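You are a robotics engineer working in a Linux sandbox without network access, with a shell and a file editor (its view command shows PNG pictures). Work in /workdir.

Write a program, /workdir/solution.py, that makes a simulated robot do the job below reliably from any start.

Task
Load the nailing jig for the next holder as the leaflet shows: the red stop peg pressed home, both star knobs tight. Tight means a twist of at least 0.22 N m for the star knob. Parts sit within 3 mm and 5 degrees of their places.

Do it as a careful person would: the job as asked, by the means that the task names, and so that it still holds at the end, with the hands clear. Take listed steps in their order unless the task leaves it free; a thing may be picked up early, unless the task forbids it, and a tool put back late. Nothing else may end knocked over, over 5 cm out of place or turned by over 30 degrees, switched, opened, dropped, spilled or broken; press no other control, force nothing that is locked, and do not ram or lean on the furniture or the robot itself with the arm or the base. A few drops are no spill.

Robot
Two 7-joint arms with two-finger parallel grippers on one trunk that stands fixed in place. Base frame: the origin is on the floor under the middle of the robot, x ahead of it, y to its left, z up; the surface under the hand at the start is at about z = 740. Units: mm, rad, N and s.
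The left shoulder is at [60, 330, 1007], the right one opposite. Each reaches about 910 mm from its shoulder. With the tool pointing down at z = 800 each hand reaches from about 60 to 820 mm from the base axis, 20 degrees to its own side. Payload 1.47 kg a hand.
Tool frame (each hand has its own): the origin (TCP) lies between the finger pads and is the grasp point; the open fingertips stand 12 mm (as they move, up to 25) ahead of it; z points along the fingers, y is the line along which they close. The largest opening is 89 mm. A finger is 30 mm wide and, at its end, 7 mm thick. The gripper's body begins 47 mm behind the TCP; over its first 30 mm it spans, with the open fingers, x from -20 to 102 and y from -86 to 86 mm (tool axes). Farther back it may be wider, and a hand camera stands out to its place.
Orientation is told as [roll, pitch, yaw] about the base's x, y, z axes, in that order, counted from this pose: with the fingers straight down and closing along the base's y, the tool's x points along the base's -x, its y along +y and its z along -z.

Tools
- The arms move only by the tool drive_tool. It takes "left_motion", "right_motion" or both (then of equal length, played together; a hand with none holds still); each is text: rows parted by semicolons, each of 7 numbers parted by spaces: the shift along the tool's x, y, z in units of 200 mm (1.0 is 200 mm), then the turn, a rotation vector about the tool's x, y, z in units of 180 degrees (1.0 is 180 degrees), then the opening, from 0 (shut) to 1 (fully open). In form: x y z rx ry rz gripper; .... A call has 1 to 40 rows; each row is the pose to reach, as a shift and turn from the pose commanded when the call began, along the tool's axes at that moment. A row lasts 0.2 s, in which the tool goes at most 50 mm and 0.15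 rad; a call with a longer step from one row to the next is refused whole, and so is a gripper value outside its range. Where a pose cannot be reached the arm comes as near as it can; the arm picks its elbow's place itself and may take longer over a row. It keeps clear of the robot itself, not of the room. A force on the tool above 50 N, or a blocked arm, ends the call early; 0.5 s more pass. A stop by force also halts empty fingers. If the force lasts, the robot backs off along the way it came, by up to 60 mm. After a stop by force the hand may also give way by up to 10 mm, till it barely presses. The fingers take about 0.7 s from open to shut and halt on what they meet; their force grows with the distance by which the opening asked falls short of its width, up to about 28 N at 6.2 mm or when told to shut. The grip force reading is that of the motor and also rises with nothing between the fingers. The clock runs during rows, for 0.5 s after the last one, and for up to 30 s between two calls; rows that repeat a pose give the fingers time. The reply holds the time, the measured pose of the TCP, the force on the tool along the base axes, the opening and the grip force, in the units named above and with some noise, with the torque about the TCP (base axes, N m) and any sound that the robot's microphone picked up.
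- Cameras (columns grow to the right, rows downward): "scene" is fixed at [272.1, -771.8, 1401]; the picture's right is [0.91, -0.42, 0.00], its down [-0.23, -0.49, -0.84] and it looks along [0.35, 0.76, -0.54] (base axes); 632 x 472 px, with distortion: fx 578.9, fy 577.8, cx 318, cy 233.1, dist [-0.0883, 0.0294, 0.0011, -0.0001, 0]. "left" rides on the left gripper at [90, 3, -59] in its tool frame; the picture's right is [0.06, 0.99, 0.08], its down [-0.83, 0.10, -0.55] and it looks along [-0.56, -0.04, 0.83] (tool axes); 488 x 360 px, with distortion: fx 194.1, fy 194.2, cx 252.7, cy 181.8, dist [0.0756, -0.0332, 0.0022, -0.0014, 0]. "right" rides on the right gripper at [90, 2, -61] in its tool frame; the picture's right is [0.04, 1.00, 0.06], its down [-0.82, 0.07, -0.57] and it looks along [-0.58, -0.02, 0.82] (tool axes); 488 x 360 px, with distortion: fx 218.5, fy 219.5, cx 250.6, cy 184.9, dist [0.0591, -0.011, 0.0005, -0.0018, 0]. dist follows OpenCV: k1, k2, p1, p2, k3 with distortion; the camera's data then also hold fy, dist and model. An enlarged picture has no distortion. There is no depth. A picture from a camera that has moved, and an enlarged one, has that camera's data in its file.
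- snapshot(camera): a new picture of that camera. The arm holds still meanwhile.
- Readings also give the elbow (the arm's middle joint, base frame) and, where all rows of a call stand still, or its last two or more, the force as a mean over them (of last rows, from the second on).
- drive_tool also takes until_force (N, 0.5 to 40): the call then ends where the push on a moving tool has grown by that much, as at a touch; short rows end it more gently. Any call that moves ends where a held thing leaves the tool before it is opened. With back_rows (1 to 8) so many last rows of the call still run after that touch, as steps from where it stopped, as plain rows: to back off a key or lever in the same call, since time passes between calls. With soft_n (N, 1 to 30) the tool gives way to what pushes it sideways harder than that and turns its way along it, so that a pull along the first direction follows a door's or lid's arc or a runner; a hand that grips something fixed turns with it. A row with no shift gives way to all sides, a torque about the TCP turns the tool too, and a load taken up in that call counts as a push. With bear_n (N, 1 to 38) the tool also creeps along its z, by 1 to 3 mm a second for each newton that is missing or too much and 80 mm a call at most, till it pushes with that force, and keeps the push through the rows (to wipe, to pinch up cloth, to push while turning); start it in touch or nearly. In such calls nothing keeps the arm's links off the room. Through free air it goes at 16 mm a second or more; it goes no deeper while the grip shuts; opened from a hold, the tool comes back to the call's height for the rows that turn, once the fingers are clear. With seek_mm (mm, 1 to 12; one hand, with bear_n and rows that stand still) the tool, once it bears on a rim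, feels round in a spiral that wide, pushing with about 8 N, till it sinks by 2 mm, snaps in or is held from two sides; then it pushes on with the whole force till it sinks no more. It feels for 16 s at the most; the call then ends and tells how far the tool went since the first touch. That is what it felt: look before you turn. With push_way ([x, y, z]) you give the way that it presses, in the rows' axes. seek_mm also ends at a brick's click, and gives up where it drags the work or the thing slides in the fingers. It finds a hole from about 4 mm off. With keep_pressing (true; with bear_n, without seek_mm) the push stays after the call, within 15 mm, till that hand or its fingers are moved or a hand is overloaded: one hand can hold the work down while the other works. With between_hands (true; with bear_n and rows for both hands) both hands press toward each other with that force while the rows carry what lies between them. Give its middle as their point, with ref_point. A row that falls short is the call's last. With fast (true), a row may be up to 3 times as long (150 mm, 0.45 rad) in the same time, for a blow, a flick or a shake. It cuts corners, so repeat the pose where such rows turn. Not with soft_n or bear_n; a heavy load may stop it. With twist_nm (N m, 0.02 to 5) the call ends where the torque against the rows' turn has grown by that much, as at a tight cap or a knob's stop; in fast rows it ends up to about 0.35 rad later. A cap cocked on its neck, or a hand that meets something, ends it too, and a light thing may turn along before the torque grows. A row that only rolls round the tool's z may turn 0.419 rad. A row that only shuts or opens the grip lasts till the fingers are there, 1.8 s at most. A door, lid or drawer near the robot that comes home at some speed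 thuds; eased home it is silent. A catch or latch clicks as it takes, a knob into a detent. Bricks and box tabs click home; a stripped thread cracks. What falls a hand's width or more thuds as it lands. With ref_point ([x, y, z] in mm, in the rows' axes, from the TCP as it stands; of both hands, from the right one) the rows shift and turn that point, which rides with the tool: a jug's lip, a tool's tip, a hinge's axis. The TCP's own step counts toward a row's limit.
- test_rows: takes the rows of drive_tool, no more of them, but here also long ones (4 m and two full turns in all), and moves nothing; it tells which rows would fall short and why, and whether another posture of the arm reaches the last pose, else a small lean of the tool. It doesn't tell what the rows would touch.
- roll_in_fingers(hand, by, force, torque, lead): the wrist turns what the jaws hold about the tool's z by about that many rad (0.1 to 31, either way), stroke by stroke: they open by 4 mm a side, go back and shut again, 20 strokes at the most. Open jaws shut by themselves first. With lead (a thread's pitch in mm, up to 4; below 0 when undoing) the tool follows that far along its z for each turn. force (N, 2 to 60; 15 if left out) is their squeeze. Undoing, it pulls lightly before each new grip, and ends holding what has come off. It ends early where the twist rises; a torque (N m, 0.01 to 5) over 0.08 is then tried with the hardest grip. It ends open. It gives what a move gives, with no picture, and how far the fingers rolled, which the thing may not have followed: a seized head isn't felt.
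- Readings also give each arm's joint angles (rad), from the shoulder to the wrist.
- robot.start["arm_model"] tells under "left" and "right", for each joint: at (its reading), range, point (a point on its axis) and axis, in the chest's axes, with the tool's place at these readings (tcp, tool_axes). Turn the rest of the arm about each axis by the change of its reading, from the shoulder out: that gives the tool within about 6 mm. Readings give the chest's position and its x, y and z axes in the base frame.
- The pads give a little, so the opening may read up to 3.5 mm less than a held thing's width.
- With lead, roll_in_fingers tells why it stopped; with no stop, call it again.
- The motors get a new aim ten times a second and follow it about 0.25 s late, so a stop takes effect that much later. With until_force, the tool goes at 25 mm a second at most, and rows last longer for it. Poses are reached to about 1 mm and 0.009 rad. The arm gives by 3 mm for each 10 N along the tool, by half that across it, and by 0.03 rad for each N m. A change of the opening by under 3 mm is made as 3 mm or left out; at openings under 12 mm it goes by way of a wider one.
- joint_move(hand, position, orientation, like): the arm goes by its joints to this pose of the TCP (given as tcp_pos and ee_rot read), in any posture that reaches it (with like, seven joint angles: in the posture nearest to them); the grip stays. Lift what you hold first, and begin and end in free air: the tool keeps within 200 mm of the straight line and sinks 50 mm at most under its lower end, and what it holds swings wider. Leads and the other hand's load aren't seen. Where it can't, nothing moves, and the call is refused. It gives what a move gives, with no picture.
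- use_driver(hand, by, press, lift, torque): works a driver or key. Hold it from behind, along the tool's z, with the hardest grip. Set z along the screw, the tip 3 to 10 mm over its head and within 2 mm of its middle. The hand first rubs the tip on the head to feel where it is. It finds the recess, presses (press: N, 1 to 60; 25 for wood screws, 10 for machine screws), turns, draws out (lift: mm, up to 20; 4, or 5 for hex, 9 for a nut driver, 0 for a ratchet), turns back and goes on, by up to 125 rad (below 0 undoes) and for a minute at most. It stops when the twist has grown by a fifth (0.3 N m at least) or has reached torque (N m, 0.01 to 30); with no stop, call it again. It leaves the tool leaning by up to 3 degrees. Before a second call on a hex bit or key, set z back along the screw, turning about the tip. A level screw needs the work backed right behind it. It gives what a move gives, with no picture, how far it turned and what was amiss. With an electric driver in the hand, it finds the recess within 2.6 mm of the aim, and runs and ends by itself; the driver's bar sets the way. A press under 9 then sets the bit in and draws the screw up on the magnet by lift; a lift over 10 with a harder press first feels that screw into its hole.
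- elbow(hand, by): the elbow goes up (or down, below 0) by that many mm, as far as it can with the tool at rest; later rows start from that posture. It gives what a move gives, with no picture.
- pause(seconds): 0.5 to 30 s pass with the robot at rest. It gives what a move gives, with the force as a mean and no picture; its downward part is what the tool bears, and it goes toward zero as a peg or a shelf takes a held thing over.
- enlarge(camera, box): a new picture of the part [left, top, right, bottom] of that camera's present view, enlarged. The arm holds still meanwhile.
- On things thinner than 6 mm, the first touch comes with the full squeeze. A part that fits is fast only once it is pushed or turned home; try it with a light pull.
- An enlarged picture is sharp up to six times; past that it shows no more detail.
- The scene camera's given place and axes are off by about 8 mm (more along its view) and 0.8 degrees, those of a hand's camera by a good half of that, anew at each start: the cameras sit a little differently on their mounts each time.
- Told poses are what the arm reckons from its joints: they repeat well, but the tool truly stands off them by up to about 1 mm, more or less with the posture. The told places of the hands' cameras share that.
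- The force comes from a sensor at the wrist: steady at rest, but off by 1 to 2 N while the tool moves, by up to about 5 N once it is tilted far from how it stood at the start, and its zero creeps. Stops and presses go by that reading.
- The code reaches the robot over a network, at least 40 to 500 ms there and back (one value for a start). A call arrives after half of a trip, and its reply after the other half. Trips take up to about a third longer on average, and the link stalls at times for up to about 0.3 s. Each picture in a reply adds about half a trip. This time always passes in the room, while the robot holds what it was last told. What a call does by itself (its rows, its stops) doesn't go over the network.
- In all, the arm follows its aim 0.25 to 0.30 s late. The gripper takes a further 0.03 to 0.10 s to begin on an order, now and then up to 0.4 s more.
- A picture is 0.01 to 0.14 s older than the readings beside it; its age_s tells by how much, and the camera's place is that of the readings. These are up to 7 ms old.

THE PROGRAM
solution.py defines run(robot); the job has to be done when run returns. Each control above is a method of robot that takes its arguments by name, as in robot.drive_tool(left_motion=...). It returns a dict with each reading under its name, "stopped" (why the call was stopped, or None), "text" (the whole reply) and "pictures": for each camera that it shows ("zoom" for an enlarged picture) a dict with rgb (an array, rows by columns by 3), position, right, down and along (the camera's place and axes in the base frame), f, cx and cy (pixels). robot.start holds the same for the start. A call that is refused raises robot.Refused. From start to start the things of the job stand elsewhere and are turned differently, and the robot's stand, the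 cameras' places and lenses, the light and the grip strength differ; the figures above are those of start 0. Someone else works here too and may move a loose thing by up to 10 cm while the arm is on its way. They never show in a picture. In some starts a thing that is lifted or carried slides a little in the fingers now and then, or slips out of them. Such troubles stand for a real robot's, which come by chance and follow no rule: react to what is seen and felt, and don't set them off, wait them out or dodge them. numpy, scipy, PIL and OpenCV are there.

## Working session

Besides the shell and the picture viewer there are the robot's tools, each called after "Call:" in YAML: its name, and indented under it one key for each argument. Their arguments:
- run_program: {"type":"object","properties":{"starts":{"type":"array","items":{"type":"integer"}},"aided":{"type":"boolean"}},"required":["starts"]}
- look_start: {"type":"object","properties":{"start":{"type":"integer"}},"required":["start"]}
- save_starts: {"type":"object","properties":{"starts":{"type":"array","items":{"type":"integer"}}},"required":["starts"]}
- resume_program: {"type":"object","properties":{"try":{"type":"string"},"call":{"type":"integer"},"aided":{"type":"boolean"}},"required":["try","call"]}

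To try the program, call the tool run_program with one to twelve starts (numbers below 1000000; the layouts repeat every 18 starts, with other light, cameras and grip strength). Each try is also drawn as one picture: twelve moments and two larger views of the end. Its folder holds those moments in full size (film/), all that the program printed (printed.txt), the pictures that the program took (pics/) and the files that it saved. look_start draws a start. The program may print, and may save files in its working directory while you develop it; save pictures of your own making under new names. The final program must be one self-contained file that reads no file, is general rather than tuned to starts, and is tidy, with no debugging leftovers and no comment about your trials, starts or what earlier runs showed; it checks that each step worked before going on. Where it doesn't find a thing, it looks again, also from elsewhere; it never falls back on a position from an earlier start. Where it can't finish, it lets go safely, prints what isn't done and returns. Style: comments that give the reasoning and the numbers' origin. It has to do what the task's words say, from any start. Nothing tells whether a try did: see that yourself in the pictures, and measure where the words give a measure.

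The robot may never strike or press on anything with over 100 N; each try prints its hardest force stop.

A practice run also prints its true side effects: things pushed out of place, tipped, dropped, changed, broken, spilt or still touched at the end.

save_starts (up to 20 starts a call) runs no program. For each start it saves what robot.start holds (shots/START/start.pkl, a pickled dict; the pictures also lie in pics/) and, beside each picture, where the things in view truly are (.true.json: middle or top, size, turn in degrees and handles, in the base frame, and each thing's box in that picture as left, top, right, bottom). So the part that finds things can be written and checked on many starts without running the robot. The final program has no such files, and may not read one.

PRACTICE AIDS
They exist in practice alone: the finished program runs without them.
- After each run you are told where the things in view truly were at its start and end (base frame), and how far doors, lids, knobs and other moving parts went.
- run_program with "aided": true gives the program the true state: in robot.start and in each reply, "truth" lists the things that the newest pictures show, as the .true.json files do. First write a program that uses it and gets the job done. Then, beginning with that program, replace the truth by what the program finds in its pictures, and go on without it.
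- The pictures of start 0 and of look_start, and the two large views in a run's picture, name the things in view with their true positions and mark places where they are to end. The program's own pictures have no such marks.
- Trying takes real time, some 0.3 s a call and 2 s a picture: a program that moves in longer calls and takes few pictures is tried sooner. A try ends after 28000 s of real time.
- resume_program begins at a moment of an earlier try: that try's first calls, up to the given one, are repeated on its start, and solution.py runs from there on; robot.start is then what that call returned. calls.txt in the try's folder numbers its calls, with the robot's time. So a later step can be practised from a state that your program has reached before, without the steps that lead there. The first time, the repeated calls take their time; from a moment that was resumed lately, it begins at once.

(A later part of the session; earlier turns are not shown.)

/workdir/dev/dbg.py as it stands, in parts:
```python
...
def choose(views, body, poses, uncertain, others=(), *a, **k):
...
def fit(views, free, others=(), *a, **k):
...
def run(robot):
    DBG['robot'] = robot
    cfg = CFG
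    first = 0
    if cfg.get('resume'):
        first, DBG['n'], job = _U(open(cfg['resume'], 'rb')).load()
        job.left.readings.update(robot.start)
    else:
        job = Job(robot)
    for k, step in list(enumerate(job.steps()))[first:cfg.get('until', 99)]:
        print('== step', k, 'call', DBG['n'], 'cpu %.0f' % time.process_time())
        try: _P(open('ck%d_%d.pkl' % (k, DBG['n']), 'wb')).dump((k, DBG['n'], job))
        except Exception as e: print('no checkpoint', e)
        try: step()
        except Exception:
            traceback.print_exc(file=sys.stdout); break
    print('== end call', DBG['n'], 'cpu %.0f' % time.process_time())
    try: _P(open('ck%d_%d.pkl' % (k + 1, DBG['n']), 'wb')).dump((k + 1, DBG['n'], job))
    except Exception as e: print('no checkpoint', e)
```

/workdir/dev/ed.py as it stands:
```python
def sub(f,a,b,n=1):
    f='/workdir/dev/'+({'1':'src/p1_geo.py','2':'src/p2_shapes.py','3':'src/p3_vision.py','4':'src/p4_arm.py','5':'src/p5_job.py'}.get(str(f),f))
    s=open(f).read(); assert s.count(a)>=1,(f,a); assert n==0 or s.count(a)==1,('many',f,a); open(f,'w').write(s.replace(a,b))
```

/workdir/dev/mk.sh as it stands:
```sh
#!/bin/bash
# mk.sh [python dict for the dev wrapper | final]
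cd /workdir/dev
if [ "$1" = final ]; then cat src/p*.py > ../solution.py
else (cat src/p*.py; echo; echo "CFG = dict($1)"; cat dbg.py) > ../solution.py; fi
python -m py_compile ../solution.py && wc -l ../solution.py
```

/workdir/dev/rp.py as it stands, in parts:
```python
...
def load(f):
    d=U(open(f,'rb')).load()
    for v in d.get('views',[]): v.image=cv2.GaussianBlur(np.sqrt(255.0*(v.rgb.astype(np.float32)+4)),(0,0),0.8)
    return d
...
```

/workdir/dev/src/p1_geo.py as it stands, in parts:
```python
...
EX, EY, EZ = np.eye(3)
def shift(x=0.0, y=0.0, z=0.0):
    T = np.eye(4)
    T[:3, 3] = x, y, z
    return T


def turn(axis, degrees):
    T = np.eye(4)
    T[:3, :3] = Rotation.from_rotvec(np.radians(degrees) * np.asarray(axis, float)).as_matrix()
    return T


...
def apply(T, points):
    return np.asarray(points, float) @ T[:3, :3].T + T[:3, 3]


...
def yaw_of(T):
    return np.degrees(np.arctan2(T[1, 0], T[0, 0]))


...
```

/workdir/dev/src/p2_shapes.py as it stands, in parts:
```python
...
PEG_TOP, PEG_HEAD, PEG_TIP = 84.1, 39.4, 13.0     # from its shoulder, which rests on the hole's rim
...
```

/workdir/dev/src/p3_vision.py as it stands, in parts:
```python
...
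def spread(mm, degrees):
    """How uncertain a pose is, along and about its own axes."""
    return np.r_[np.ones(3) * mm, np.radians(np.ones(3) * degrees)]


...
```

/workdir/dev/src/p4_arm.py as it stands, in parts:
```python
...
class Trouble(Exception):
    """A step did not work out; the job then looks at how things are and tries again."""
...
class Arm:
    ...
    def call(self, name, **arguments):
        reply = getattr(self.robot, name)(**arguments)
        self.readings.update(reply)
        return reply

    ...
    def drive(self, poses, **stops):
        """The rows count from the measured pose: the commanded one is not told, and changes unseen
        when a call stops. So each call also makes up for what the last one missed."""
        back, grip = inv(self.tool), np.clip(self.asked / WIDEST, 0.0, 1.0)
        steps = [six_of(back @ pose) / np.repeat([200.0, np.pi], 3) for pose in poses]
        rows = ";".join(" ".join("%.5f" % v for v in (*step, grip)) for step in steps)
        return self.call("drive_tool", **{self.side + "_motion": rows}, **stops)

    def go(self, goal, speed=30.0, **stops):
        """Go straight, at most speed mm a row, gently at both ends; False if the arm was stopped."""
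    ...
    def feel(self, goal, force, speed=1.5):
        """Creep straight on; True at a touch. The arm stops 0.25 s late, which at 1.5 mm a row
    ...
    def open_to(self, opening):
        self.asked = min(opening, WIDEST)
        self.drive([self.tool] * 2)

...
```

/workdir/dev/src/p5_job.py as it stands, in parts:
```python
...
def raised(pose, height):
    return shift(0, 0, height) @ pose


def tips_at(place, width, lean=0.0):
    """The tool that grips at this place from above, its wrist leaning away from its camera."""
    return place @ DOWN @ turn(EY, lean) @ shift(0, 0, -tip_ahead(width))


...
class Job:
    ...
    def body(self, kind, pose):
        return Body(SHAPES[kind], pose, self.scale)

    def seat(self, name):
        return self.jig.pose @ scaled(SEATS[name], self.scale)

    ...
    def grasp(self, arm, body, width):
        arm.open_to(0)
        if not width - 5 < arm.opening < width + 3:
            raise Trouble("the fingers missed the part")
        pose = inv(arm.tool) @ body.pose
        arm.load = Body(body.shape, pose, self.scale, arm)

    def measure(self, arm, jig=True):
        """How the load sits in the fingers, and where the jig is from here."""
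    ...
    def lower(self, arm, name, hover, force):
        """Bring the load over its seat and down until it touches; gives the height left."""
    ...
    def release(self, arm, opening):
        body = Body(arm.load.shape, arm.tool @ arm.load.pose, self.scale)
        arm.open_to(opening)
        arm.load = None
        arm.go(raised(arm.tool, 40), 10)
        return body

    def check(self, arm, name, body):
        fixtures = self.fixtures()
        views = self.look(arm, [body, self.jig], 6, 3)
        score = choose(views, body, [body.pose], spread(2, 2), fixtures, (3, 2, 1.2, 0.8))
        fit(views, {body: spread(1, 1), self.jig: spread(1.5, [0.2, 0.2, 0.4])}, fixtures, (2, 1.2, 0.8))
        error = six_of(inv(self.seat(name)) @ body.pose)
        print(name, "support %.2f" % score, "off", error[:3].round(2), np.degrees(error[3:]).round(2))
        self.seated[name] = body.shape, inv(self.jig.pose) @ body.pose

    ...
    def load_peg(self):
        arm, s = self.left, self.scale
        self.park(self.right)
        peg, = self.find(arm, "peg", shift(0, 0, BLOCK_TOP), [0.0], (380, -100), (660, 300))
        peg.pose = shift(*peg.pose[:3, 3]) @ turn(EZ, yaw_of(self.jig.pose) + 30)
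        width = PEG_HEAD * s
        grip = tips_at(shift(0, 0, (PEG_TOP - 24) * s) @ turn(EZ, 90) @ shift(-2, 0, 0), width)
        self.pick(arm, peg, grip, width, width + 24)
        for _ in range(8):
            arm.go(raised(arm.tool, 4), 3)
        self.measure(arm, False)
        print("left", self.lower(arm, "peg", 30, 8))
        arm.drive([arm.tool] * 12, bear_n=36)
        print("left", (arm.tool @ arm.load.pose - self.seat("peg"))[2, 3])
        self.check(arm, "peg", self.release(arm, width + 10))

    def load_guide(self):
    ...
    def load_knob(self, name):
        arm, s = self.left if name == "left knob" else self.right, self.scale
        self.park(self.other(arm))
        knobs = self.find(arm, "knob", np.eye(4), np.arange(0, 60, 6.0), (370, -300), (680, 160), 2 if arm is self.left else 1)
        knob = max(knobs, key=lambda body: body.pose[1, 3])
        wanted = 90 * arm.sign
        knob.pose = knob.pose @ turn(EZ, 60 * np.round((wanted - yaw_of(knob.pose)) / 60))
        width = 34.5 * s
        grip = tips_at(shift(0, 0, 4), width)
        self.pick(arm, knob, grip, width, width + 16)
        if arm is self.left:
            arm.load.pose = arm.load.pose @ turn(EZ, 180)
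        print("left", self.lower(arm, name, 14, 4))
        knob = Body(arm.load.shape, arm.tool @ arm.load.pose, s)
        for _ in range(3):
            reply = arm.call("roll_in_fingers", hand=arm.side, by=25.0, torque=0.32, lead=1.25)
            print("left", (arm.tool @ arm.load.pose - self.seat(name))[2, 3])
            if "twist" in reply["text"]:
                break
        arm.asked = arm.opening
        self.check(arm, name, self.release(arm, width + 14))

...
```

View /workdir/runs/014_start0/film.png

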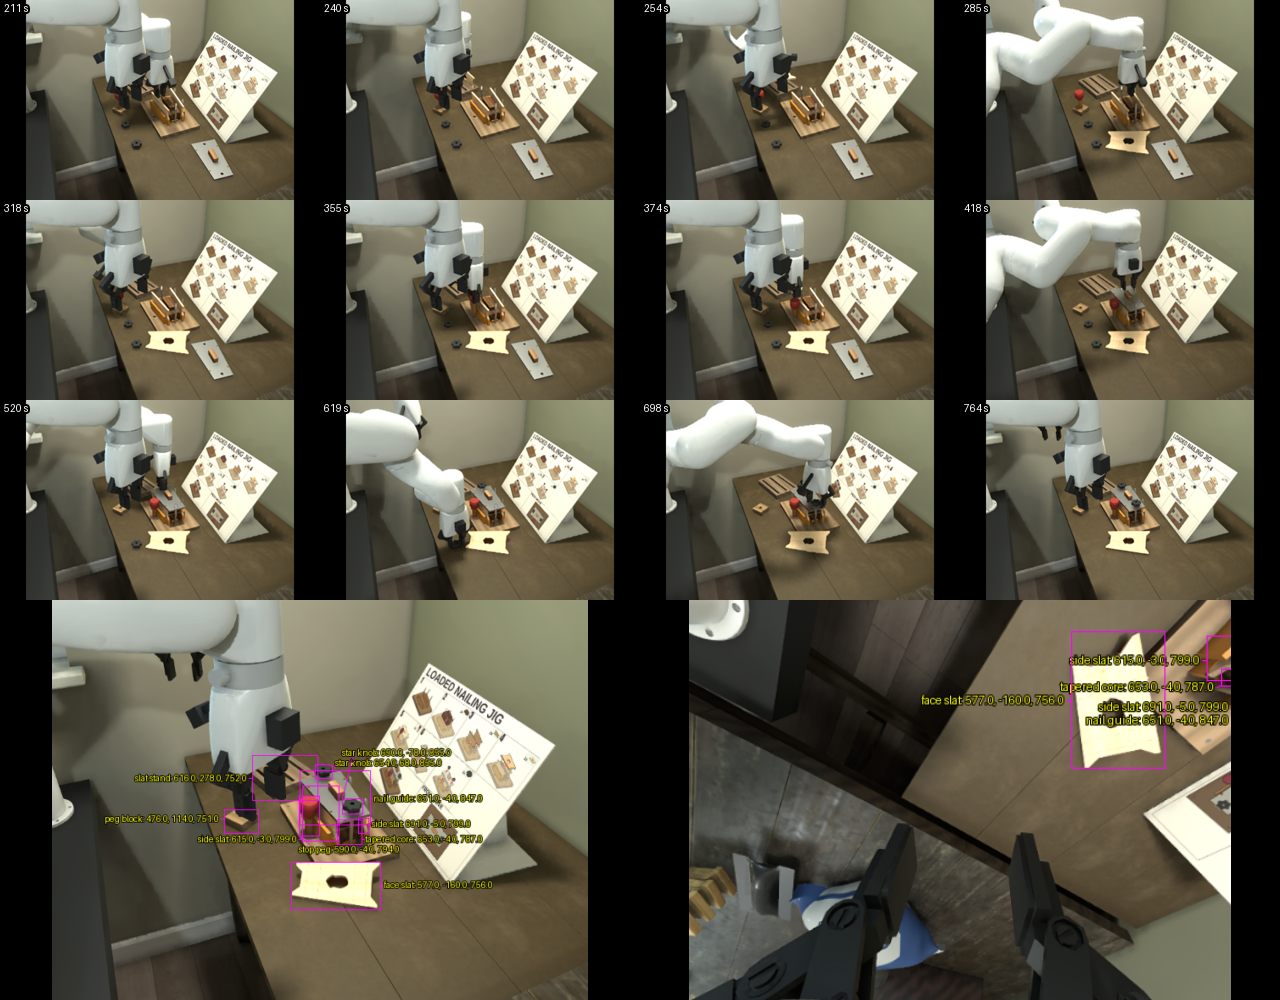

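```bash
cd /workdir/dev; python - <<'E'
from ed import sub
sub(5,'''        for _ in range(8):
            arm.go(raised(arm.tool, 4), 3)
        self.measure(arm, False)
        print("left", self.lower(arm, "peg", 30, 8))
        arm.drive([arm.tool] * 12, bear_n=36)
        print("left", (arm.tool @ arm.load.pose - self.seat("peg"))[2, 3])
        self.check(arm, "peg", self.release(arm, width + 10))
''','''        print("left", self.lower(arm, "peg", 17, 8))
        peg = self.release(arm, width + 10)
        arm.open_to(0)
        top = tips_at(shift(*apply(peg.pose, [0, 0, PEG_TOP * s])) @ turn(EZ, yaw_of(self.jig.pose) + 90), 0)
        arm.feel(raised(top, -4), 3)
        arm.drive([arm.tool] * 15, bear_n=38)
        peg.pose = raised(peg.pose, (arm.tool - top)[2, 3])
        arm.go(raised(top, 20))
        arm.open_to(60)
        self.check(arm, "peg", peg)
''')
sub(5,'''lead=1.25)''','''lead=1.5 * s)''')
sub(5,'''        score = choose(views, body, [body.pose], spread(2, 2), fixtures, (3, 2, 1.2, 0.8))
        fit(views, {body''','''        poses = [body.pose @ turn(EZ, yaw) for yaw in (range(0, 60, 10) if "knob" in name else [0])]
        score = choose(views, body, poses, spread(2, 2), fixtures, (3, 2, 1.2, 0.8))
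        fit(views, {body''')
sub(5,'''        arm.asked = arm.opening
''','''        arm.open_to(0)
        arm.go(arm.tool @ turn(EZ, 0))
        arm.drive([arm.tool @ turn(EZ, 0.5 * k) for k in range(1, 21)], twist_nm=0.26)
''')
sub(4,'''        return self.call("drive_tool", **{self.side + "_motion": rows}, **stops)
''','''        reply = self.call("drive_tool", **{self.side + "_motion": rows}, **stops)
        if self.load and self.asked == 0 and self.opening < 3:
            raise Trouble("the part has slipped out")
        return reply
''')
sub('dbg.py','''        try: step()
        except Exception:
            traceback.print_exc(file=sys.stdout); break
''','''        ok = False
        for _ in range(3):
            try: step(); ok = True; break
            except Trouble as e:
                print('TROUBLE in step', k, e)
                if any(a.load for a in job.arms): break
            except Exception:
                traceback.print_exc(file=sys.stdout); break
        if not ok: break
''')
sub('dbg.py',"""    print('== end call'""","""    print('\\n' * 2000, end='')
    print('== end step', k, ok, 'call'""")
E
sed -i "s/print('\\\\n' \* 2000, end='')/pass/" dbg.py; ./mk.sh ""
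```

```text
1291 ../solution.py
```

Call:
run_program:
  starts: [1,2,3,4,5,6]

```text
start 1: the program ran to its end; ended at 633 s after 319 calls; force stops 0; side effects: none; picture: runs/015_start1/film.png
truly, at the start (base frame, mm): side slat middle [597.0, 304.0, 772.0], turned -70.0 degrees; side slat middle [638.0, 318.0, 772.0], turned 110.0 degrees; tapered core middle [535.0, -209.0, 769.0], turned -56.0 degrees; face slat middle [556.0, 289.0, 789.0], turned 110.0 degrees; nail guide middle [708.0, -209.0, 755.0], turned -99.0 degrees; stop peg middle [509.0, 168.0, 796.0], turned -156.0 degrees; star knob middle [491.0, -23.0, 750.0], turned -94.0 degrees; star knob middle [506.0, -111.0, 750.0], turned -90.0 degrees; peg block middle [509.0, 168.0, 752.0], turned -61.0 degrees
truly, at the end (base frame, mm): side slat middle [707.0, 31.0, 798.0], turned -94.0 degrees; side slat middle [636.0, 30.0, 798.0], turned -84.0 degrees; tapered core middle [672.0, 29.0, 787.0], turned -89.0 degrees; face slat middle [672.0, 30.0, 833.0], turned -89.0 degrees; nail guide middle [672.0, 30.0, 850.0], turned -89.0 degrees; stop peg middle [612.0, 28.0, 793.0], turned 172.0 degrees; star knob middle [670.0, 99.0, 851.0], turned -37.0 degrees; star knob middle [537.0, -127.0, 750.0], turned 80.0 degrees; leaflet middle [952.0, 6.0, 878.0], turned -103.0 degrees; peg block middle [509.0, 168.0, 752.0], turned -61.0 degrees; slat stand middle [595.0, 303.0, 753.0], turned -70.0 degrees
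 0.2] M [0.02 0.03 0.02] op 33.9 gf 24.6  
   #306 t597 r swing<travel<lower<load_knob [673.  -39.7 904.9] yaw -88.9 F [0.  0.2 0.3] M [-0.03 -0.01  0.02] op 33.9 gf 25.1  
  see #309 measure knob 0.55 at [672.9 -39.3 876. ] yaw -88.8 moved [-0.52  0.   -0.16] [0.02 0.37 0.04] ov/309_measure_knob_89.jpg
  fit #309 measure knob 0.55 at [672.9 -39.3 876. ] yaw -88.78 s 0.9562 moved [-0.02  0.    0.01] [0.01 0.02 0.02]
  fit #309 measure jig 0.78 at [672.3  28.3 758.4] yaw -88.68 s 0.9562 moved [ 1.27  1.63 -0.23] [0.27 0.06 0.01]
   #310 t600 r drive<go<lower<load_knob [673.5 -41.  884.4] yaw -88.4 F [ 0.4 -0.1  0.5] M [0.02 0.05 0.02] op 33.9 gf 25.3 {'until_force': 4} 
  see #313 measure knob 0.56 at [673.4 -40.9 855.5] yaw -88.3 moved [-0.06 -0.02  0.02] [0.   0.04 0.02] ov/313_measure_knob_91.jpg
  fit #313 measure knob 0.57 at [673.4 -40.9 855.5] yaw -88.24 s 0.9562 moved [-0.01  0.    0.01] [0.   0.   0.01]
  fit #313 measure jig 0.83 at [671.9  28.2 758.4] yaw -88.69 s 0.9562 moved [ 0.01 -0.41  0.02] [ 0.01  0.01 -0.  ]
   #314 t603 r drive<go<settle<lower [673.5 -40.9 884.3] yaw -88.9 F [ 0.4 -0.2  0.5] M [0.03 0.05 0.02] op 33.9 gf 24.6  
   #315 t605 r drive<feel<lower<load_knob [673.5 -40.7 878.2] yaw -88.9 F [-0.2  0.8 -1.7] M [-0.01  0.01  0.02] op 33.9 gf 24.7 {'until_force': 4} stopped in row 6 (right hand): TOUCH
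left 7.772629375832025
   #316 t627 r load_knob<<lambda><run<<module> [675.4 -42.9 879.8] yaw -148.9 F [0.1 0.  0.7] M [0.   0.01 0.02] op 0.0 gf 19.9 {'by': 25.0, 'torque': 0.32, 'lead': np.float64(1.4342335006095062)} heard: thud | fingers rolled: 4.189 | strokes: 2 | stopped: the grip shut on nothing
left 9.376489153429247
   #317 t629 r load_knob<<lambda><run<<module> [675.4 -42.9 879.8] yaw -148.9 F [0.  0.1 0.6] M [-0.02 -0.01  0.02] op 0.0 gf 19.4 {'by': 25.0, 'torque': 0.32, 'lead': np.float64(1.4342335006095062)} fingers rolled: 0.0 | strokes: 0 | stopped: the jaws are shut, and hold nothing
left 9.376489153429247
   #318 t632 r load_knob<<lambda><run<<module> [675.4 -42.9 879.8] yaw -148.9 F [-0.1  0.1  0.5] M [-0.02 -0.02  0.01] op 0.0 gf 19.5 {'by': 25.0, 'torque': 0.32, 'lead': np.float64(1.4342335006095062)} fingers rolled: 0.0 | strokes: 0 | stopped: the jaws are shut, and hold nothing
left 9.376489153429247
   #319 t633 r drive<open_to<load_knob<<lambda> [675.4 -42.9 879.8] yaw -148.9 F [ 0.1 -0.1  0.5] M [0.01 0.01 0.02] op 0.0 gf 19.6  
TROUBLE in step 8 the part has slipped out
== end step 8 False call 319 cpu 17

start 2: the program ran to its end; ended at 672 s after 318 calls; force stops 0; side effects: none; picture: runs/015_start2/film.png
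truly, at the start (base frame, mm): side slat middle [583.0, 296.0, 774.0], turned -87.0 degrees; side slat middle [539.0, 294.0, 774.0], turned -87.0 degrees; tapered core middle [518.0, -234.0, 771.0], turned -81.0 degrees; face slat middle [628.0, 297.0, 791.0], turned -87.0 degrees; nail guide middle [727.0, -285.0, 756.0], turned -84.0 degrees; stop peg middle [482.0, 123.0, 799.0], turned -17.0 degrees; star knob middle [482.0, -19.0, 751.0], turned -91.0 degrees; star knob middle [604.0, -230.0, 751.0], turned -105.0 degrees; peg block middle [482.0, 123.0, 753.0], turned -126.0 degrees; slat stand middle [583.0, 295.0, 754.0], turned -87.0 degrees
truly, at the end (base frame, mm): side slat middle [621.0, 11.0, 801.0], turned -85.0 degrees; side slat middle [694.0, 11.0, 801.0], turned -95.0 degrees; tapered core middle [657.0, 10.0, 789.0], turned -90.0 degrees; face slat middle [658.0, 12.0, 837.0], turned -90.0 degrees; nail guide middle [657.0, 11.0, 854.0], turned -90.0 degrees; stop peg middle [596.0, 8.0, 795.0], turned -46.0 degrees; star knob middle [656.0, 81.0, 855.0], turned 96.0 degrees; star knob middle [658.0, -61.0, 855.0], turned 71.0 degrees; peg block middle [482.0, 123.0, 753.0], turned -126.0 degrees; slat stand middle [583.0, 295.0, 754.0], turned -87.0 degrees
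w -89.3 F [0.4 0.2 0.2] M [-0.03  0.06 -0.01] op 35.1 gf 27.9  
   #305 t525 r drive<go<settle<lower [658.  -62.5 889.2] yaw -89.3 F [0.4 0.3 0. ] M [-0.05  0.06 -0.01] op 35.1 gf 27.8  
   #306 t526 r drive<go<settle<lower [658.3 -61.7 888.8] yaw -89.3 F [0.5 0.3 0.1] M [-0.05  0.07 -0.01] op 35.1 gf 27.9  
   #307 t527 r drive<feel<lower<load_knob [658.  -61.4 883.9] yaw -89.3 F [ 0.  -0.1  0.6] M [-0.02  0.07  0.  ] op 35.1 gf 28.4 {'until_force': 4} stopped in row 6 (right hand): TOUCH
left 8.46191682868789
   #308 t591 r load_knob<<lambda><run<<module> [657.9 -61.4 881.7] yaw 30.2 F [0.4 0.4 0.1] M [-0.05  0.06  0.  ] op 51.9 gf 0.0 {'by': 25.0, 'torque': 0.32, 'lead': np.float64(1.4703496856081857)} fingers rolled: 19.897 | strokes: 7
left 6.270148893495616
   #309 t661 r load_knob<<lambda><run<<module> [658.5 -61.3 880.7] yaw 146.4 F [0.6 0.8 0.3] M [-0.12  0.08 -0.01] op 51.9 gf 0.0 {'by': 25.0, 'torque': 0.32, 'lead': np.float64(1.4703496856081857)} fingers rolled: 14.382 | strokes: 7 | stopped: the twist at the wrist rose to the torque asked for
left 5.2579935422754716
   #310 t662 r drive<open_to<load_knob<<lambda> [658.5 -61.3 880.7] yaw 146.4 F [1.9 1.1 0.1] M [-0.05 -0.01  0.09] op 33.9 gf 28.1  
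   #311 t663 r drive<go<load_knob<<lambda> [658.5 -61.3 880.7] yaw 146.4 F [-0.3  0.1  1.4] M [-0.17  0.23 -0.12] op 33.9 gf 28.3  
   #312 t664 r drive<load_knob<<lambda><run [658.4 -61.2 880.7] yaw 145.4 F [2.  1.5 0.3] M [-0.26  0.17  0.07] op 33.9 gf 27.7 {'twist_nm': 0.26} stopped in row 4 (right hand): the torque grew by the amount asked; the commanded pose is now the measured one
   #313 t665 r drive<open_to<release<load_knob [658.4 -61.2 880.7] yaw 145.4 F [0.9 0.7 0.3] M [-0.11  0.13  0.  ] op 48.1 gf 0.1  
   #314 t667 r drive<go<release<load_knob [658.4 -61.7 920.9] yaw 145.4 F [0.5 0.8 0.3] M [-0.11  0.06  0.  ] op 48.1 gf 0.1  
  see #317 check knob 0.62 at [658.3 -61.6 848.7] yaw 162.4 moved [-0.12  0.41 -2.15] [ 0.6   0.89 17.24] ov/317_check_knob_90.jpg
  fit #317 check knob 0.64 at [658.2 -61.5 848.5] yaw 161.82 s 0.9802 moved [ 0.16 -0.08 -0.27] [ 0.02  0.18 -0.57]
  fit #317 check jig 0.84 at [657.   10.3 761. ] yaw -89.36 s 0.9802 moved [-0.31 -0.37  0.49] [0.02 0.08 0.08]
right knob support 0.62 off [0.44 0.38 2.45] [   0.64   -0.3  -108.82]
== step 9 call 317 cpu 17
   #318 t672 r swing<travel<park<<lambda> [ 419.6 -259.6 1060.2] yaw -59.9 F [0.5 0.5 0.3] M [-0.08  0.08 -0.01] op 48.1 gf 0.1  
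== end step 9 True call 318 cpu 17

start 3: the program ran to its end; ended at 676 s after 339 calls; force stops 0; side effects: none; picture: runs/015_start3/film.png
truly, at the start (base frame, mm): side slat middle [676.0, 308.0, 765.0], turned 84.0 degrees; side slat middle [590.0, 319.0, 765.0], turned -96.0 degrees; tapered core middle [480.0, -187.0, 763.0], turned -73.0 degrees; face slat middle [633.0, 314.0, 783.0], turned 84.0 degrees; nail guide middle [719.0, -225.0, 749.0], turned -78.0 degrees; stop peg middle [533.0, 88.0, 790.0], turned -179.0 degrees; star knob middle [440.0, -23.0, 743.0], turned -46.0 degrees; star knob middle [597.0, -178.0, 743.0], turned -61.0 degrees; peg block middle [533.0, 88.0, 746.0], turned -55.0 degrees; slat stand middle [633.0, 314.0, 747.0], turned -96.0 degrees
truly, at the end (base frame, mm): side slat middle [620.0, 26.0, 791.0], turned -84.0 degrees; side slat middle [692.0, 26.0, 792.0], turned -94.0 degrees; tapered core middle [656.0, 26.0, 780.0], turned -89.0 degrees; face slat middle [657.0, 26.0, 827.0], turned -89.0 degrees; nail guide middle [656.0, 26.0, 844.0], turned -89.0 degrees; stop peg middle [597.0, 24.0, 786.0], turned 152.0 degrees; star knob middle [655.0, 95.0, 844.0], turned -76.0 degrees; star knob middle [658.0, -44.0, 844.0], turned -77.0 degrees; peg block middle [533.0, 88.0, 746.0], turned -55.0 degrees; slat stand middle [632.0, 314.0, 747.0], turned -96.0 degrees
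0.1 -0.2 -0.2] M [ 0.02 -0.02  0.02] op 33.9 gf 27.6  
   #326 t537 r drive<go<settle<lower [657.8 -44.8 876.4] yaw -89.0 F [ 0.  -0.3  0. ] M [0.02 0.   0.01] op 33.9 gf 27.5  
   #327 t538 r drive<go<settle<lower [657.7 -43.8 877. ] yaw -88.9 F [ 0.  -0.3 -0.2] M [ 0.03 -0.01  0.01] op 33.9 gf 27.6  
   #328 t540 r drive<feel<lower<load_knob [657.7 -43.5 871. ] yaw -88.9 F [ 0.  -0.2  0.1] M [ 0.05 -0.02  0.01] op 33.9 gf 27.6 {'until_force': 4} stopped in row 7 (right hand): TOUCH
left 8.07671227207436
   #329 t605 r load_knob<<lambda><run<<module> [657.4 -43.7 866.3] yaw 30.6 F [ 0.1 -0.5 -0.1] M [0.07 0.   0.01] op 50.8 gf 0.2 {'by': 25.0, 'torque': 0.32, 'lead': np.float64(1.4258142328394534)} fingers rolled: 19.897 | strokes: 7
left 3.3803805481744575
   #330 t664 r load_knob<<lambda><run<<module> [657.3 -43.2 864.9] yaw 118.4 F [ 0.  -0.2  0.1] M [0.02 0.   0.  ] op 51.3 gf 0.1 {'by': 25.0, 'torque': 0.32, 'lead': np.float64(1.4258142328394534)} fingers rolled: 11.484 | strokes: 6 | stopped: the twist at the wrist rose to the torque asked for
left 1.975589318318498
   #331 t665 r drive<open_to<load_knob<<lambda> [657.3 -43.2 864.9] yaw 118.4 F [-0.9 -0.5  1. ] M [-0.06  0.03  0.  ] op 32.8 gf 27.6  
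   #332 t666 r drive<go<load_knob<<lambda> [657.3 -43.2 864.9] yaw 118.4 F [-0.6 -0.6  0.4] M [ 0.17 -0.19 -0.02] op 32.8 gf 28.3  
   #333 t667 r drive<load_knob<<lambda><run [657.3 -43.2 864.9] yaw 117.8 F [0.2 0.2 0.1] M [-0.13  0.13 -0.04] op 32.8 gf 28.1 {'twist_nm': 0.26} stopped in row 4 (right hand): the torque grew by the amount asked; the commanded pose is now the measured one
   #334 t668 r drive<open_to<release<load_knob [657.3 -43.1 864.9] yaw 117.9 F [ 0.  -0.1  0. ] M [0.01 0.   0.  ] op 47.3 gf 0.0  
   #335 t670 r drive<go<release<load_knob [657.3 -43.2 905.1] yaw 117.8 F [ 0.  -0.4 -0.1] M [ 0.06 -0.01  0.01] op 47.3 gf 0.0  
  see #338 check knob 0.60 at [657.7 -43.2 836.5] yaw 131.5 moved [-0.   -0.17 -0.07] [-0.09  0.05 13.57] ov/338_check_knob_93.jpg
  fit #338 check knob 0.58 at [657.6 -43.2 836.4] yaw 132.40 s 0.9505 moved [ 0.03  0.06 -0.04] [0.19 0.15 0.9 ]
  fit #338 check jig 0.80 at [655.8  25.7 751.9] yaw -88.75 s 0.9505 moved [-0.68 -0.05  0.  ] [-0.01 -0.03  0.05]
right knob support 0.60 off [0.1  0.02 1.83] [  -0.28    0.67 -138.85]
== step 9 call 338 cpu 17
   #339 t676 r swing<travel<park<<lambda> [ 419.5 -260.1 1059.9] yaw -59.9 F [ 0.3 -0.3 -0.2] M [0.04 0.06 0.01] op 47.3 gf 0.1  
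== end step 9 True call 339 cpu 17

start 4: the program ran to its end; ended at 92 s after 68 calls; force stops 0; side effects: none; picture: runs/015_start4/film.png
truly, at the start (base frame, mm): side slat middle [673.0, 186.0, 771.0], turned -96.0 degrees; side slat middle [717.0, 180.0, 771.0], turned 84.0 degrees; tapered core middle [517.0, -302.0, 768.0], turned -135.0 degrees; face slat middle [628.0, 191.0, 788.0], turned 84.0 degrees; nail guide middle [709.0, -330.0, 753.0], turned -115.0 degrees; stop peg middle [532.0, 121.0, 796.0], turned 51.0 degrees; star knob middle [492.0, -40.0, 748.0], turned -114.0 degrees; star knob middle [514.0, -137.0, 748.0], turned -91.0 degrees; peg block middle [532.0, 121.0, 750.0], turned -124.0 degrees
truly, at the end (base frame, mm): side slat middle [673.0, 186.0, 771.0], turned -96.0 degrees; side slat middle [717.0, 180.0, 771.0], turned 84.0 degrees; tapered core middle [676.0, -67.0, 786.0], turned -96.0 degrees; face slat middle [628.0, 191.0, 788.0], turned 84.0 degrees; nail guide middle [709.0, -330.0, 753.0], turned -115.0 degrees; stop peg middle [532.0, 121.0, 796.0], turned 51.0 degrees; star knob middle [492.0, -40.0, 748.0], turned -114.0 degrees; star knob middle [514.0, -137.0, 748.0], turned -91.0 degrees; peg block middle [532.0, 121.0, 750.0], turned -124.0 degrees; slat stand middle [673.0, 185.0, 751.0], turned -96.0 degrees
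] yaw 0.0 F [ 0.4  0.1 -0.5] M [0.   0.06 0.  ] op 88.8 gf 0.1  
  see #58 sight rack 0.54 at [674.6 186.1 735.9] yaw -95.8 moved [-0.84  0.29 -1.22] [ 0.05 -0.08 -0.03] ov/058_sight_rack_20.jpg
  see #60 find_slats face 0.86 at [629.9 191.6 784.9] yaw 84.1 moved [ 0.89 -0.28  0.19] [-0.03 -0.07 -0.05] ov/060_find_slats_face_21.jpg
-1 [(0.05, 'side'), (0.09, 'side'), (0.03, 'face'), (0.86, 'face')]
  see #60 find_slats side 0.94 at [674.4 186.  771.7] yaw -95.9 moved [0.16 0.08 0.01] [-0.58 -0.02 -0.05] ov/060_find_slats_side_22.jpg
0 [(0.94, 'side'), (0.05, 'side'), (0.03, 'face'), (0.02, 'face')]
  see #60 find_slats side 0.80 at [719.4 182.3 771.7] yaw 84.1 moved [0.82 0.   0.01] [ 0.13 -0.05  0.05] ov/060_find_slats_side_23.jpg
1 [(0.09, 'side'), (0.8, 'side'), (0.06, 'face'), (0.09, 'face')]
TROUBLE in step 2 a part is out of the left arm's reach
  see #62 sight rack 0.55 at [674.6 186.  735.9] yaw -95.8 moved [-0.76  0.13 -1.12] [ 0.01 -0.08  0.01] ov/062_sight_rack_24.jpg
  see #64 find_slats face 0.87 at [629.9 191.6 784.9] yaw 84.1 moved [ 0.98 -0.23  0.2 ] [-0.1  -0.06 -0.04] ov/064_find_slats_face_25.jpg
-1 [(0.04, 'side'), (0.08, 'side'), (0.04, 'face'), (0.87, 'face')]
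  see #64 find_slats side 0.94 at [674.4 186.  771.7] yaw -95.8 moved [0.07 0.07 0.02] [-0.57 -0.02 -0.06] ov/064_find_slats_side_26.jpg
0 [(0.94, 'side'), (0.07, 'side'), (0.04, 'face'), (0.03, 'face')]
  see #64 find_slats side 0.79 at [719.4 182.4 771.7] yaw 84.1 moved [ 0.93  0.03 -0.05] [ 0.19 -0.05  0.05] ov/064_find_slats_side_27.jpg
1 [(0.09, 'side'), (0.79, 'side'), (0.06, 'face'), (0.1, 'face')]
TROUBLE in step 2 a part is out of the left arm's reach
  see #66 sight rack 0.54 at [674.6 186.1 735.9] yaw -95.9 moved [-0.84  0.19 -1.09] [ 0.04 -0.12 -0.03] ov/066_sight_rack_28.jpg
  see #68 find_slats face 0.86 at [629.9 191.7 784.9] yaw 84.1 moved [ 0.93 -0.22  0.19] [-0.09 -0.06 -0.05] ov/068_find_slats_face_29.jpg
-1 [(0.04, 'side'), (0.09, 'side'), (0.04, 'face'), (0.86, 'face')]
  see #68 find_slats side 0.94 at [674.4 186.  771.7] yaw -95.9 moved [0.14 0.08 0.04] [-0.6  -0.03 -0.06] ov/068_find_slats_side_30.jpg
0 [(0.94, 'side'), (0.07, 'side'), (0.04, 'face'), (0.03, 'face')]
  see #68 find_slats side 0.80 at [719.4 182.4 771.7] yaw 84.1 moved [ 0.85 -0.   -0.03] [ 0.17 -0.06  0.05] ov/068_find_slats_side_31.jpg
1 [(0.1, 'side'), (0.8, 'side'), (0.04, 'face'), (0.1, 'face')]
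TROUBLE in step 2 a part is out of the left arm's reach
== end step 2 False call 68 cpu 7

start 5: the program ran to its end; ended at 78 s after 53 calls; force stops 0; side effects: none; picture: runs/015_start5/film.png
truly, at the start (base frame, mm): side slat middle [701.0, 236.0, 771.0], turned -91.0 degrees; side slat middle [614.0, 238.0, 771.0], turned -91.0 degrees; tapered core middle [582.0, -315.0, 769.0], turned -107.0 degrees; face slat middle [657.0, 236.0, 788.0], turned -91.0 degrees; nail guide middle [720.0, -287.0, 754.0], turned -79.0 degrees; stop peg middle [486.0, 107.0, 796.0], turned 165.0 degrees; star knob middle [496.0, -23.0, 749.0], turned -81.0 degrees; star knob middle [479.0, -117.0, 749.0], turned -70.0 degrees; peg block middle [486.0, 107.0, 751.0], turned -126.0 degrees; slat stand middle [657.0, 236.0, 752.0], turned -91.0 degrees
truly, at the end (base frame, mm): side slat middle [701.0, 236.0, 771.0], turned -91.0 degrees; side slat middle [614.0, 238.0, 771.0], turned -91.0 degrees; tapered core middle [482.0, -344.0, 769.0], turned -148.0 degrees; face slat middle [657.0, 236.0, 788.0], turned -91.0 degrees; nail guide middle [720.0, -287.0, 754.0], turned -79.0 degrees; stop peg middle [486.0, 107.0, 796.0], turned 165.0 degrees; star knob middle [496.0, -23.0, 749.0], turned -81.0 degrees; star knob middle [479.0, -117.0, 749.0], turned -70.0 degrees; peg block middle [486.0, 107.0, 751.0], turned -126.0 degrees; slat stand middle [657.0, 236.0, 752.0], turned -91.0 degrees; sawdust sack middle [468.0, -779.0, 833.0]
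/032_sight_core_12.jpg
   #33 t53 r drive<go<pick<load_core [ 581.8 -314.7  842.3] yaw -106.3 F [-0.1  0.1  0.3] M [-0.01 -0.03  0.  ] op 44.4 gf 0.2 {'until_force': 5} 
  see #35 sight core 0.02 at [ 581.7 -315.   740.2] yaw -105.4 moved [0.3  0.6  0.06] [ 0.02 -0.04  1.19] ov/035_sight_core_13.jpg
TROUBLE in step 1 the part is no longer where it was
   #36 t55 r drive<go<travel<survey [ 581.6 -314.5  899.2] yaw -106.3 F [ 0.   0.1 -0.1] M [-0.01  0.    0.  ] op 44.4 gf 0.0  
   #37 t58 r swing<travel<survey<find [ 499.7 -199.7 1059.8] yaw 0.2 F [ 0.  -0.1 -0.2] M [0.02 0.   0.  ] op 44.4 gf 0.0  
  see #39 sight core 0.61 at [ 518.1 -359.2  740.5] yaw -109.6 moved [-0.76 -0.17 -0.06] [-0.28  0.19  0.45] ov/039_sight_core_14.jpg
   #40 t60 r drive<open_to<pick<load_core [ 500.1 -200.2 1059.9] yaw 0.0 F [0. 0. 0.] M [0. 0. 0.] op 44.4 gf 0.0  
   #41 t63 r swing<travel<pick<load_core [ 518.5 -359.5  897.7] yaw -109.5 F [-0.2  0.1  0.1] M [ 0.   -0.03 -0.01] op 44.4 gf 0.0  
  see #43 sight core 0.52 at [ 517.5 -358.5  740.4] yaw -109.7 moved [-0.42 -0.79 -0.06] [-0.29  0.22 -0.06] ov/043_sight_core_15.jpg
   #44 t66 r drive<go<pick<load_core [ 517.8 -359.3  842.1] yaw -109.5 F [-0.2 -0.1  0.1] M [ 0.02 -0.02  0.  ] op 44.4 gf 0.0 {'until_force': 5} 
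  see #46 sight core 0.58 at [ 518.1 -358.5  740.3] yaw -109.7 moved [-0.2   0.63 -0.12] [ 0.03  0.17 -0.01] ov/046_sight_core_16.jpg
   #47 t68 r drive<go<settle<pick [ 518.7 -358.7  842.7] yaw -110.1 F [0.  0.1 0.1] M [-0.02 -0.01  0.  ] op 44.4 gf 0.0  
   #48 t69 r drive<go<settle<pick [ 518.2 -359.7  841.2] yaw -109.5 F [-0.2 -0.1  0. ] M [ 0.01 -0.02  0.  ] op 44.4 gf 0.0  
   #49 t70 r drive<go<settle<pick [ 518.9 -359.1  842.7] yaw -109.6 F [-0.1  0.  -0.1] M [ 0.   -0.02  0.  ] op 44.4 gf 0.0  
   #50 t71 r drive<go<settle<pick [ 519.  -358.8  841.2] yaw -109.5 F [0.3 0.  0. ] M [-0.01  0.04  0.01] op 44.4 gf 0.1  
   #51 t74 r drive<feel<pick<load_core [ 518.6 -359.6  807. ] yaw -110.1 F [-0.2  0.   0.2] M [ 0.01 -0.03  0.  ] op 44.4 gf 0.0 {'until_force': 5} 
   #52 t76 r drive<open_to<grasp<pick [ 518.6 -359.6  807.1] yaw -110.1 F [-0.1  0.   0.1] M [ 0.05 -0.08  0.01] op 21.3 gf 28.0  
   #53 t78 r drive<go<travel<lower [ 518.3 -359.5  940.3] yaw -110.0 F [0.3 0.1 0.1] M [-0.01  0.04  0.  ] op 0.0 gf 21.7  heard: thud | stopped in row 8 (right hand): the held thing left the tool; the commanded pose is now the measured one
TROUBLE in step 1 the part has slipped out
== end step 1 False call 53 cpu 5

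start 6: the program ran to its end; ended at 111 s after 83 calls; force stops 0; side effects: none; picture: runs/015_start6/film.png
truly, at the start (base frame, mm): side slat middle [635.0, 257.0, 763.0], turned -79.0 degrees; side slat middle [593.0, 248.0, 763.0], turned -79.0 degrees; tapered core middle [549.0, -179.0, 760.0], turned -98.0 degrees; face slat middle [677.0, 264.0, 780.0], turned -79.0 degrees; nail guide middle [752.0, -173.0, 746.0], turned -70.0 degrees; stop peg middle [478.0, 191.0, 787.0], turned -10.0 degrees; star knob middle [567.0, 68.0, 741.0], turned -103.0 degrees; star knob middle [538.0, -57.0, 741.0], turned -108.0 degrees; peg block middle [478.0, 191.0, 743.0], turned -43.0 degrees; slat stand middle [635.0, 256.0, 744.0], turned -79.0 degrees
truly, at the end (base frame, mm): side slat middle [635.0, 257.0, 763.0], turned -79.0 degrees; side slat middle [593.0, 248.0, 763.0], turned -79.0 degrees; tapered core middle [673.0, 39.0, 778.0], turned -88.0 degrees; face slat middle [677.0, 264.0, 780.0], turned -79.0 degrees; nail guide middle [752.0, -173.0, 746.0], turned -70.0 degrees; stop peg middle [478.0, 191.0, 787.0], turned -10.0 degrees; star knob middle [567.0, 68.0, 741.0], turned -103.0 degrees; star knob middle [538.0, -57.0, 741.0], turned -108.0 degrees; slat stand middle [635.0, 256.0, 744.0], turned -79.0 degrees; peg block middle [478.0, 191.0, 743.0], turned -43.0 degrees; leaflet middle [935.0, 5.0, 871.0], turned -90.0 degrees
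] yaw -78.9 moved [-0.51  1.06 -0.93] [ 0.01  0.03 -0.15] ov/068_sight_rack_25.jpg
  see #70 find_slats side 0.87 at [594.3 247.6 763.5] yaw -78.9 moved [ 0.25 -0.33  0.22] [-2.22  0.07  0.05] ov/070_find_slats_side_26.jpg
-1 [(0.87, 'side'), (0.08, 'side'), (0.05, 'face'), (0.07, 'face')]
  see #70 find_slats side 0.90 at [636.3 255.8 763.7] yaw -78.8 moved [ 0.2  -0.25  0.39] [-2.14  0.16  0.  ] ov/070_find_slats_side_27.jpg
0 [(0.9, 'side'), (0.08, 'side'), (0.07, 'face'), (0.11, 'face')]
  see #70 find_slats face 0.64 at [678.6 264.  777. ] yaw -78.9 moved [ 0.29 -0.16  0.1 ] [-0.07  0.01 -0.03] ov/070_find_slats_face_28.jpg
1 [(0.08, 'side'), (0.08, 'side'), (0.64, 'face'), (0.05, 'face')]
   #71 t100 l drive<open_to<pick<load_side [ 500.1  200.6 1060.4] yaw -0.0 F [-0.2 -0.3  0.1] M [ 0.06 -0.04  0.01] op 18.9 gf 0.0  
   #72 t102 l swing<travel<pick<load_side [596.6 243.1 894.2] yaw 101.0 F [-0.4 -0.4 -0.5] M [ 0.08 -0.04  0.01] op 18.9 gf 0.0  
  see #74 sight side 0.23 at [593.5 246.4 763.5] yaw -78.2 moved [1.   0.02 1.05] [ 0.02  0.61 -0.02] ov/074_sight_side_29.jpg
TROUBLE in step 2 the part is no longer where it was
   #75 t106 l swing<travel<survey<find [ 499.7  199.8 1059.8] yaw 0.0 F [-0.3  0.1 -0.4] M [-0.01 -0.04  0.01] op 18.9 gf 0.1  
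  see #77 sight rack 0.70 at [636.7 255.9 730. ] yaw -78.9 moved [-0.52  1.05 -0.91] [ 0.08  0.02 -0.15] ov/077_sight_rack_30.jpg
  see #79 find_slats side 0.85 at [594.2 247.4 763.5] yaw -78.8 moved [ 0.26 -0.29  0.33] [-2.3   0.07  0.06] ov/079_find_slats_side_31.jpg
-1 [(0.85, 'side'), (0.07, 'side'), (0.07, 'face'), (0.06, 'face')]
  see #79 find_slats side 0.91 at [636.3 255.7 763.6] yaw -78.8 moved [ 0.21 -0.27  0.31] [-1.74  0.12  0.01] ov/079_find_slats_side_32.jpg
0 [(0.91, 'side'), (0.07, 'side'), (0.07, 'face'), (0.11, 'face')]
  see #79 find_slats face 0.64 at [678.6 264.  776.8] yaw -78.9 moved [ 0.25 -0.33  0.09] [ 0.02  0.   -0.04] ov/079_find_slats_face_33.jpg
1 [(0.06, 'side'), (0.09, 'side'), (0.64, 'face'), (0.04, 'face')]
   #80 t108 l drive<open_to<pick<load_side [ 499.9  199.9 1059.7] yaw 0.1 F [ 0.   0.  -0.3] M [0.01 0.   0.01] op 18.9 gf 0.1  
   #81 t111 l swing<travel<pick<load_side [596.7 243.7 894. ] yaw 101.1 F [-0.4 -0.3  0.1] M [ 0.05 -0.05  0.01] op 18.9 gf 0.1  
  see #83 sight side 0.32 at [593.4 246.5 763.5] yaw -78.6 moved [0.76 0.03 1.04] [ 0.15  0.24 -0.03] ov/083_sight_side_34.jpg
TROUBLE in step 2 the part is no longer where it was
== end step 2 False call 83 cpu 7
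```

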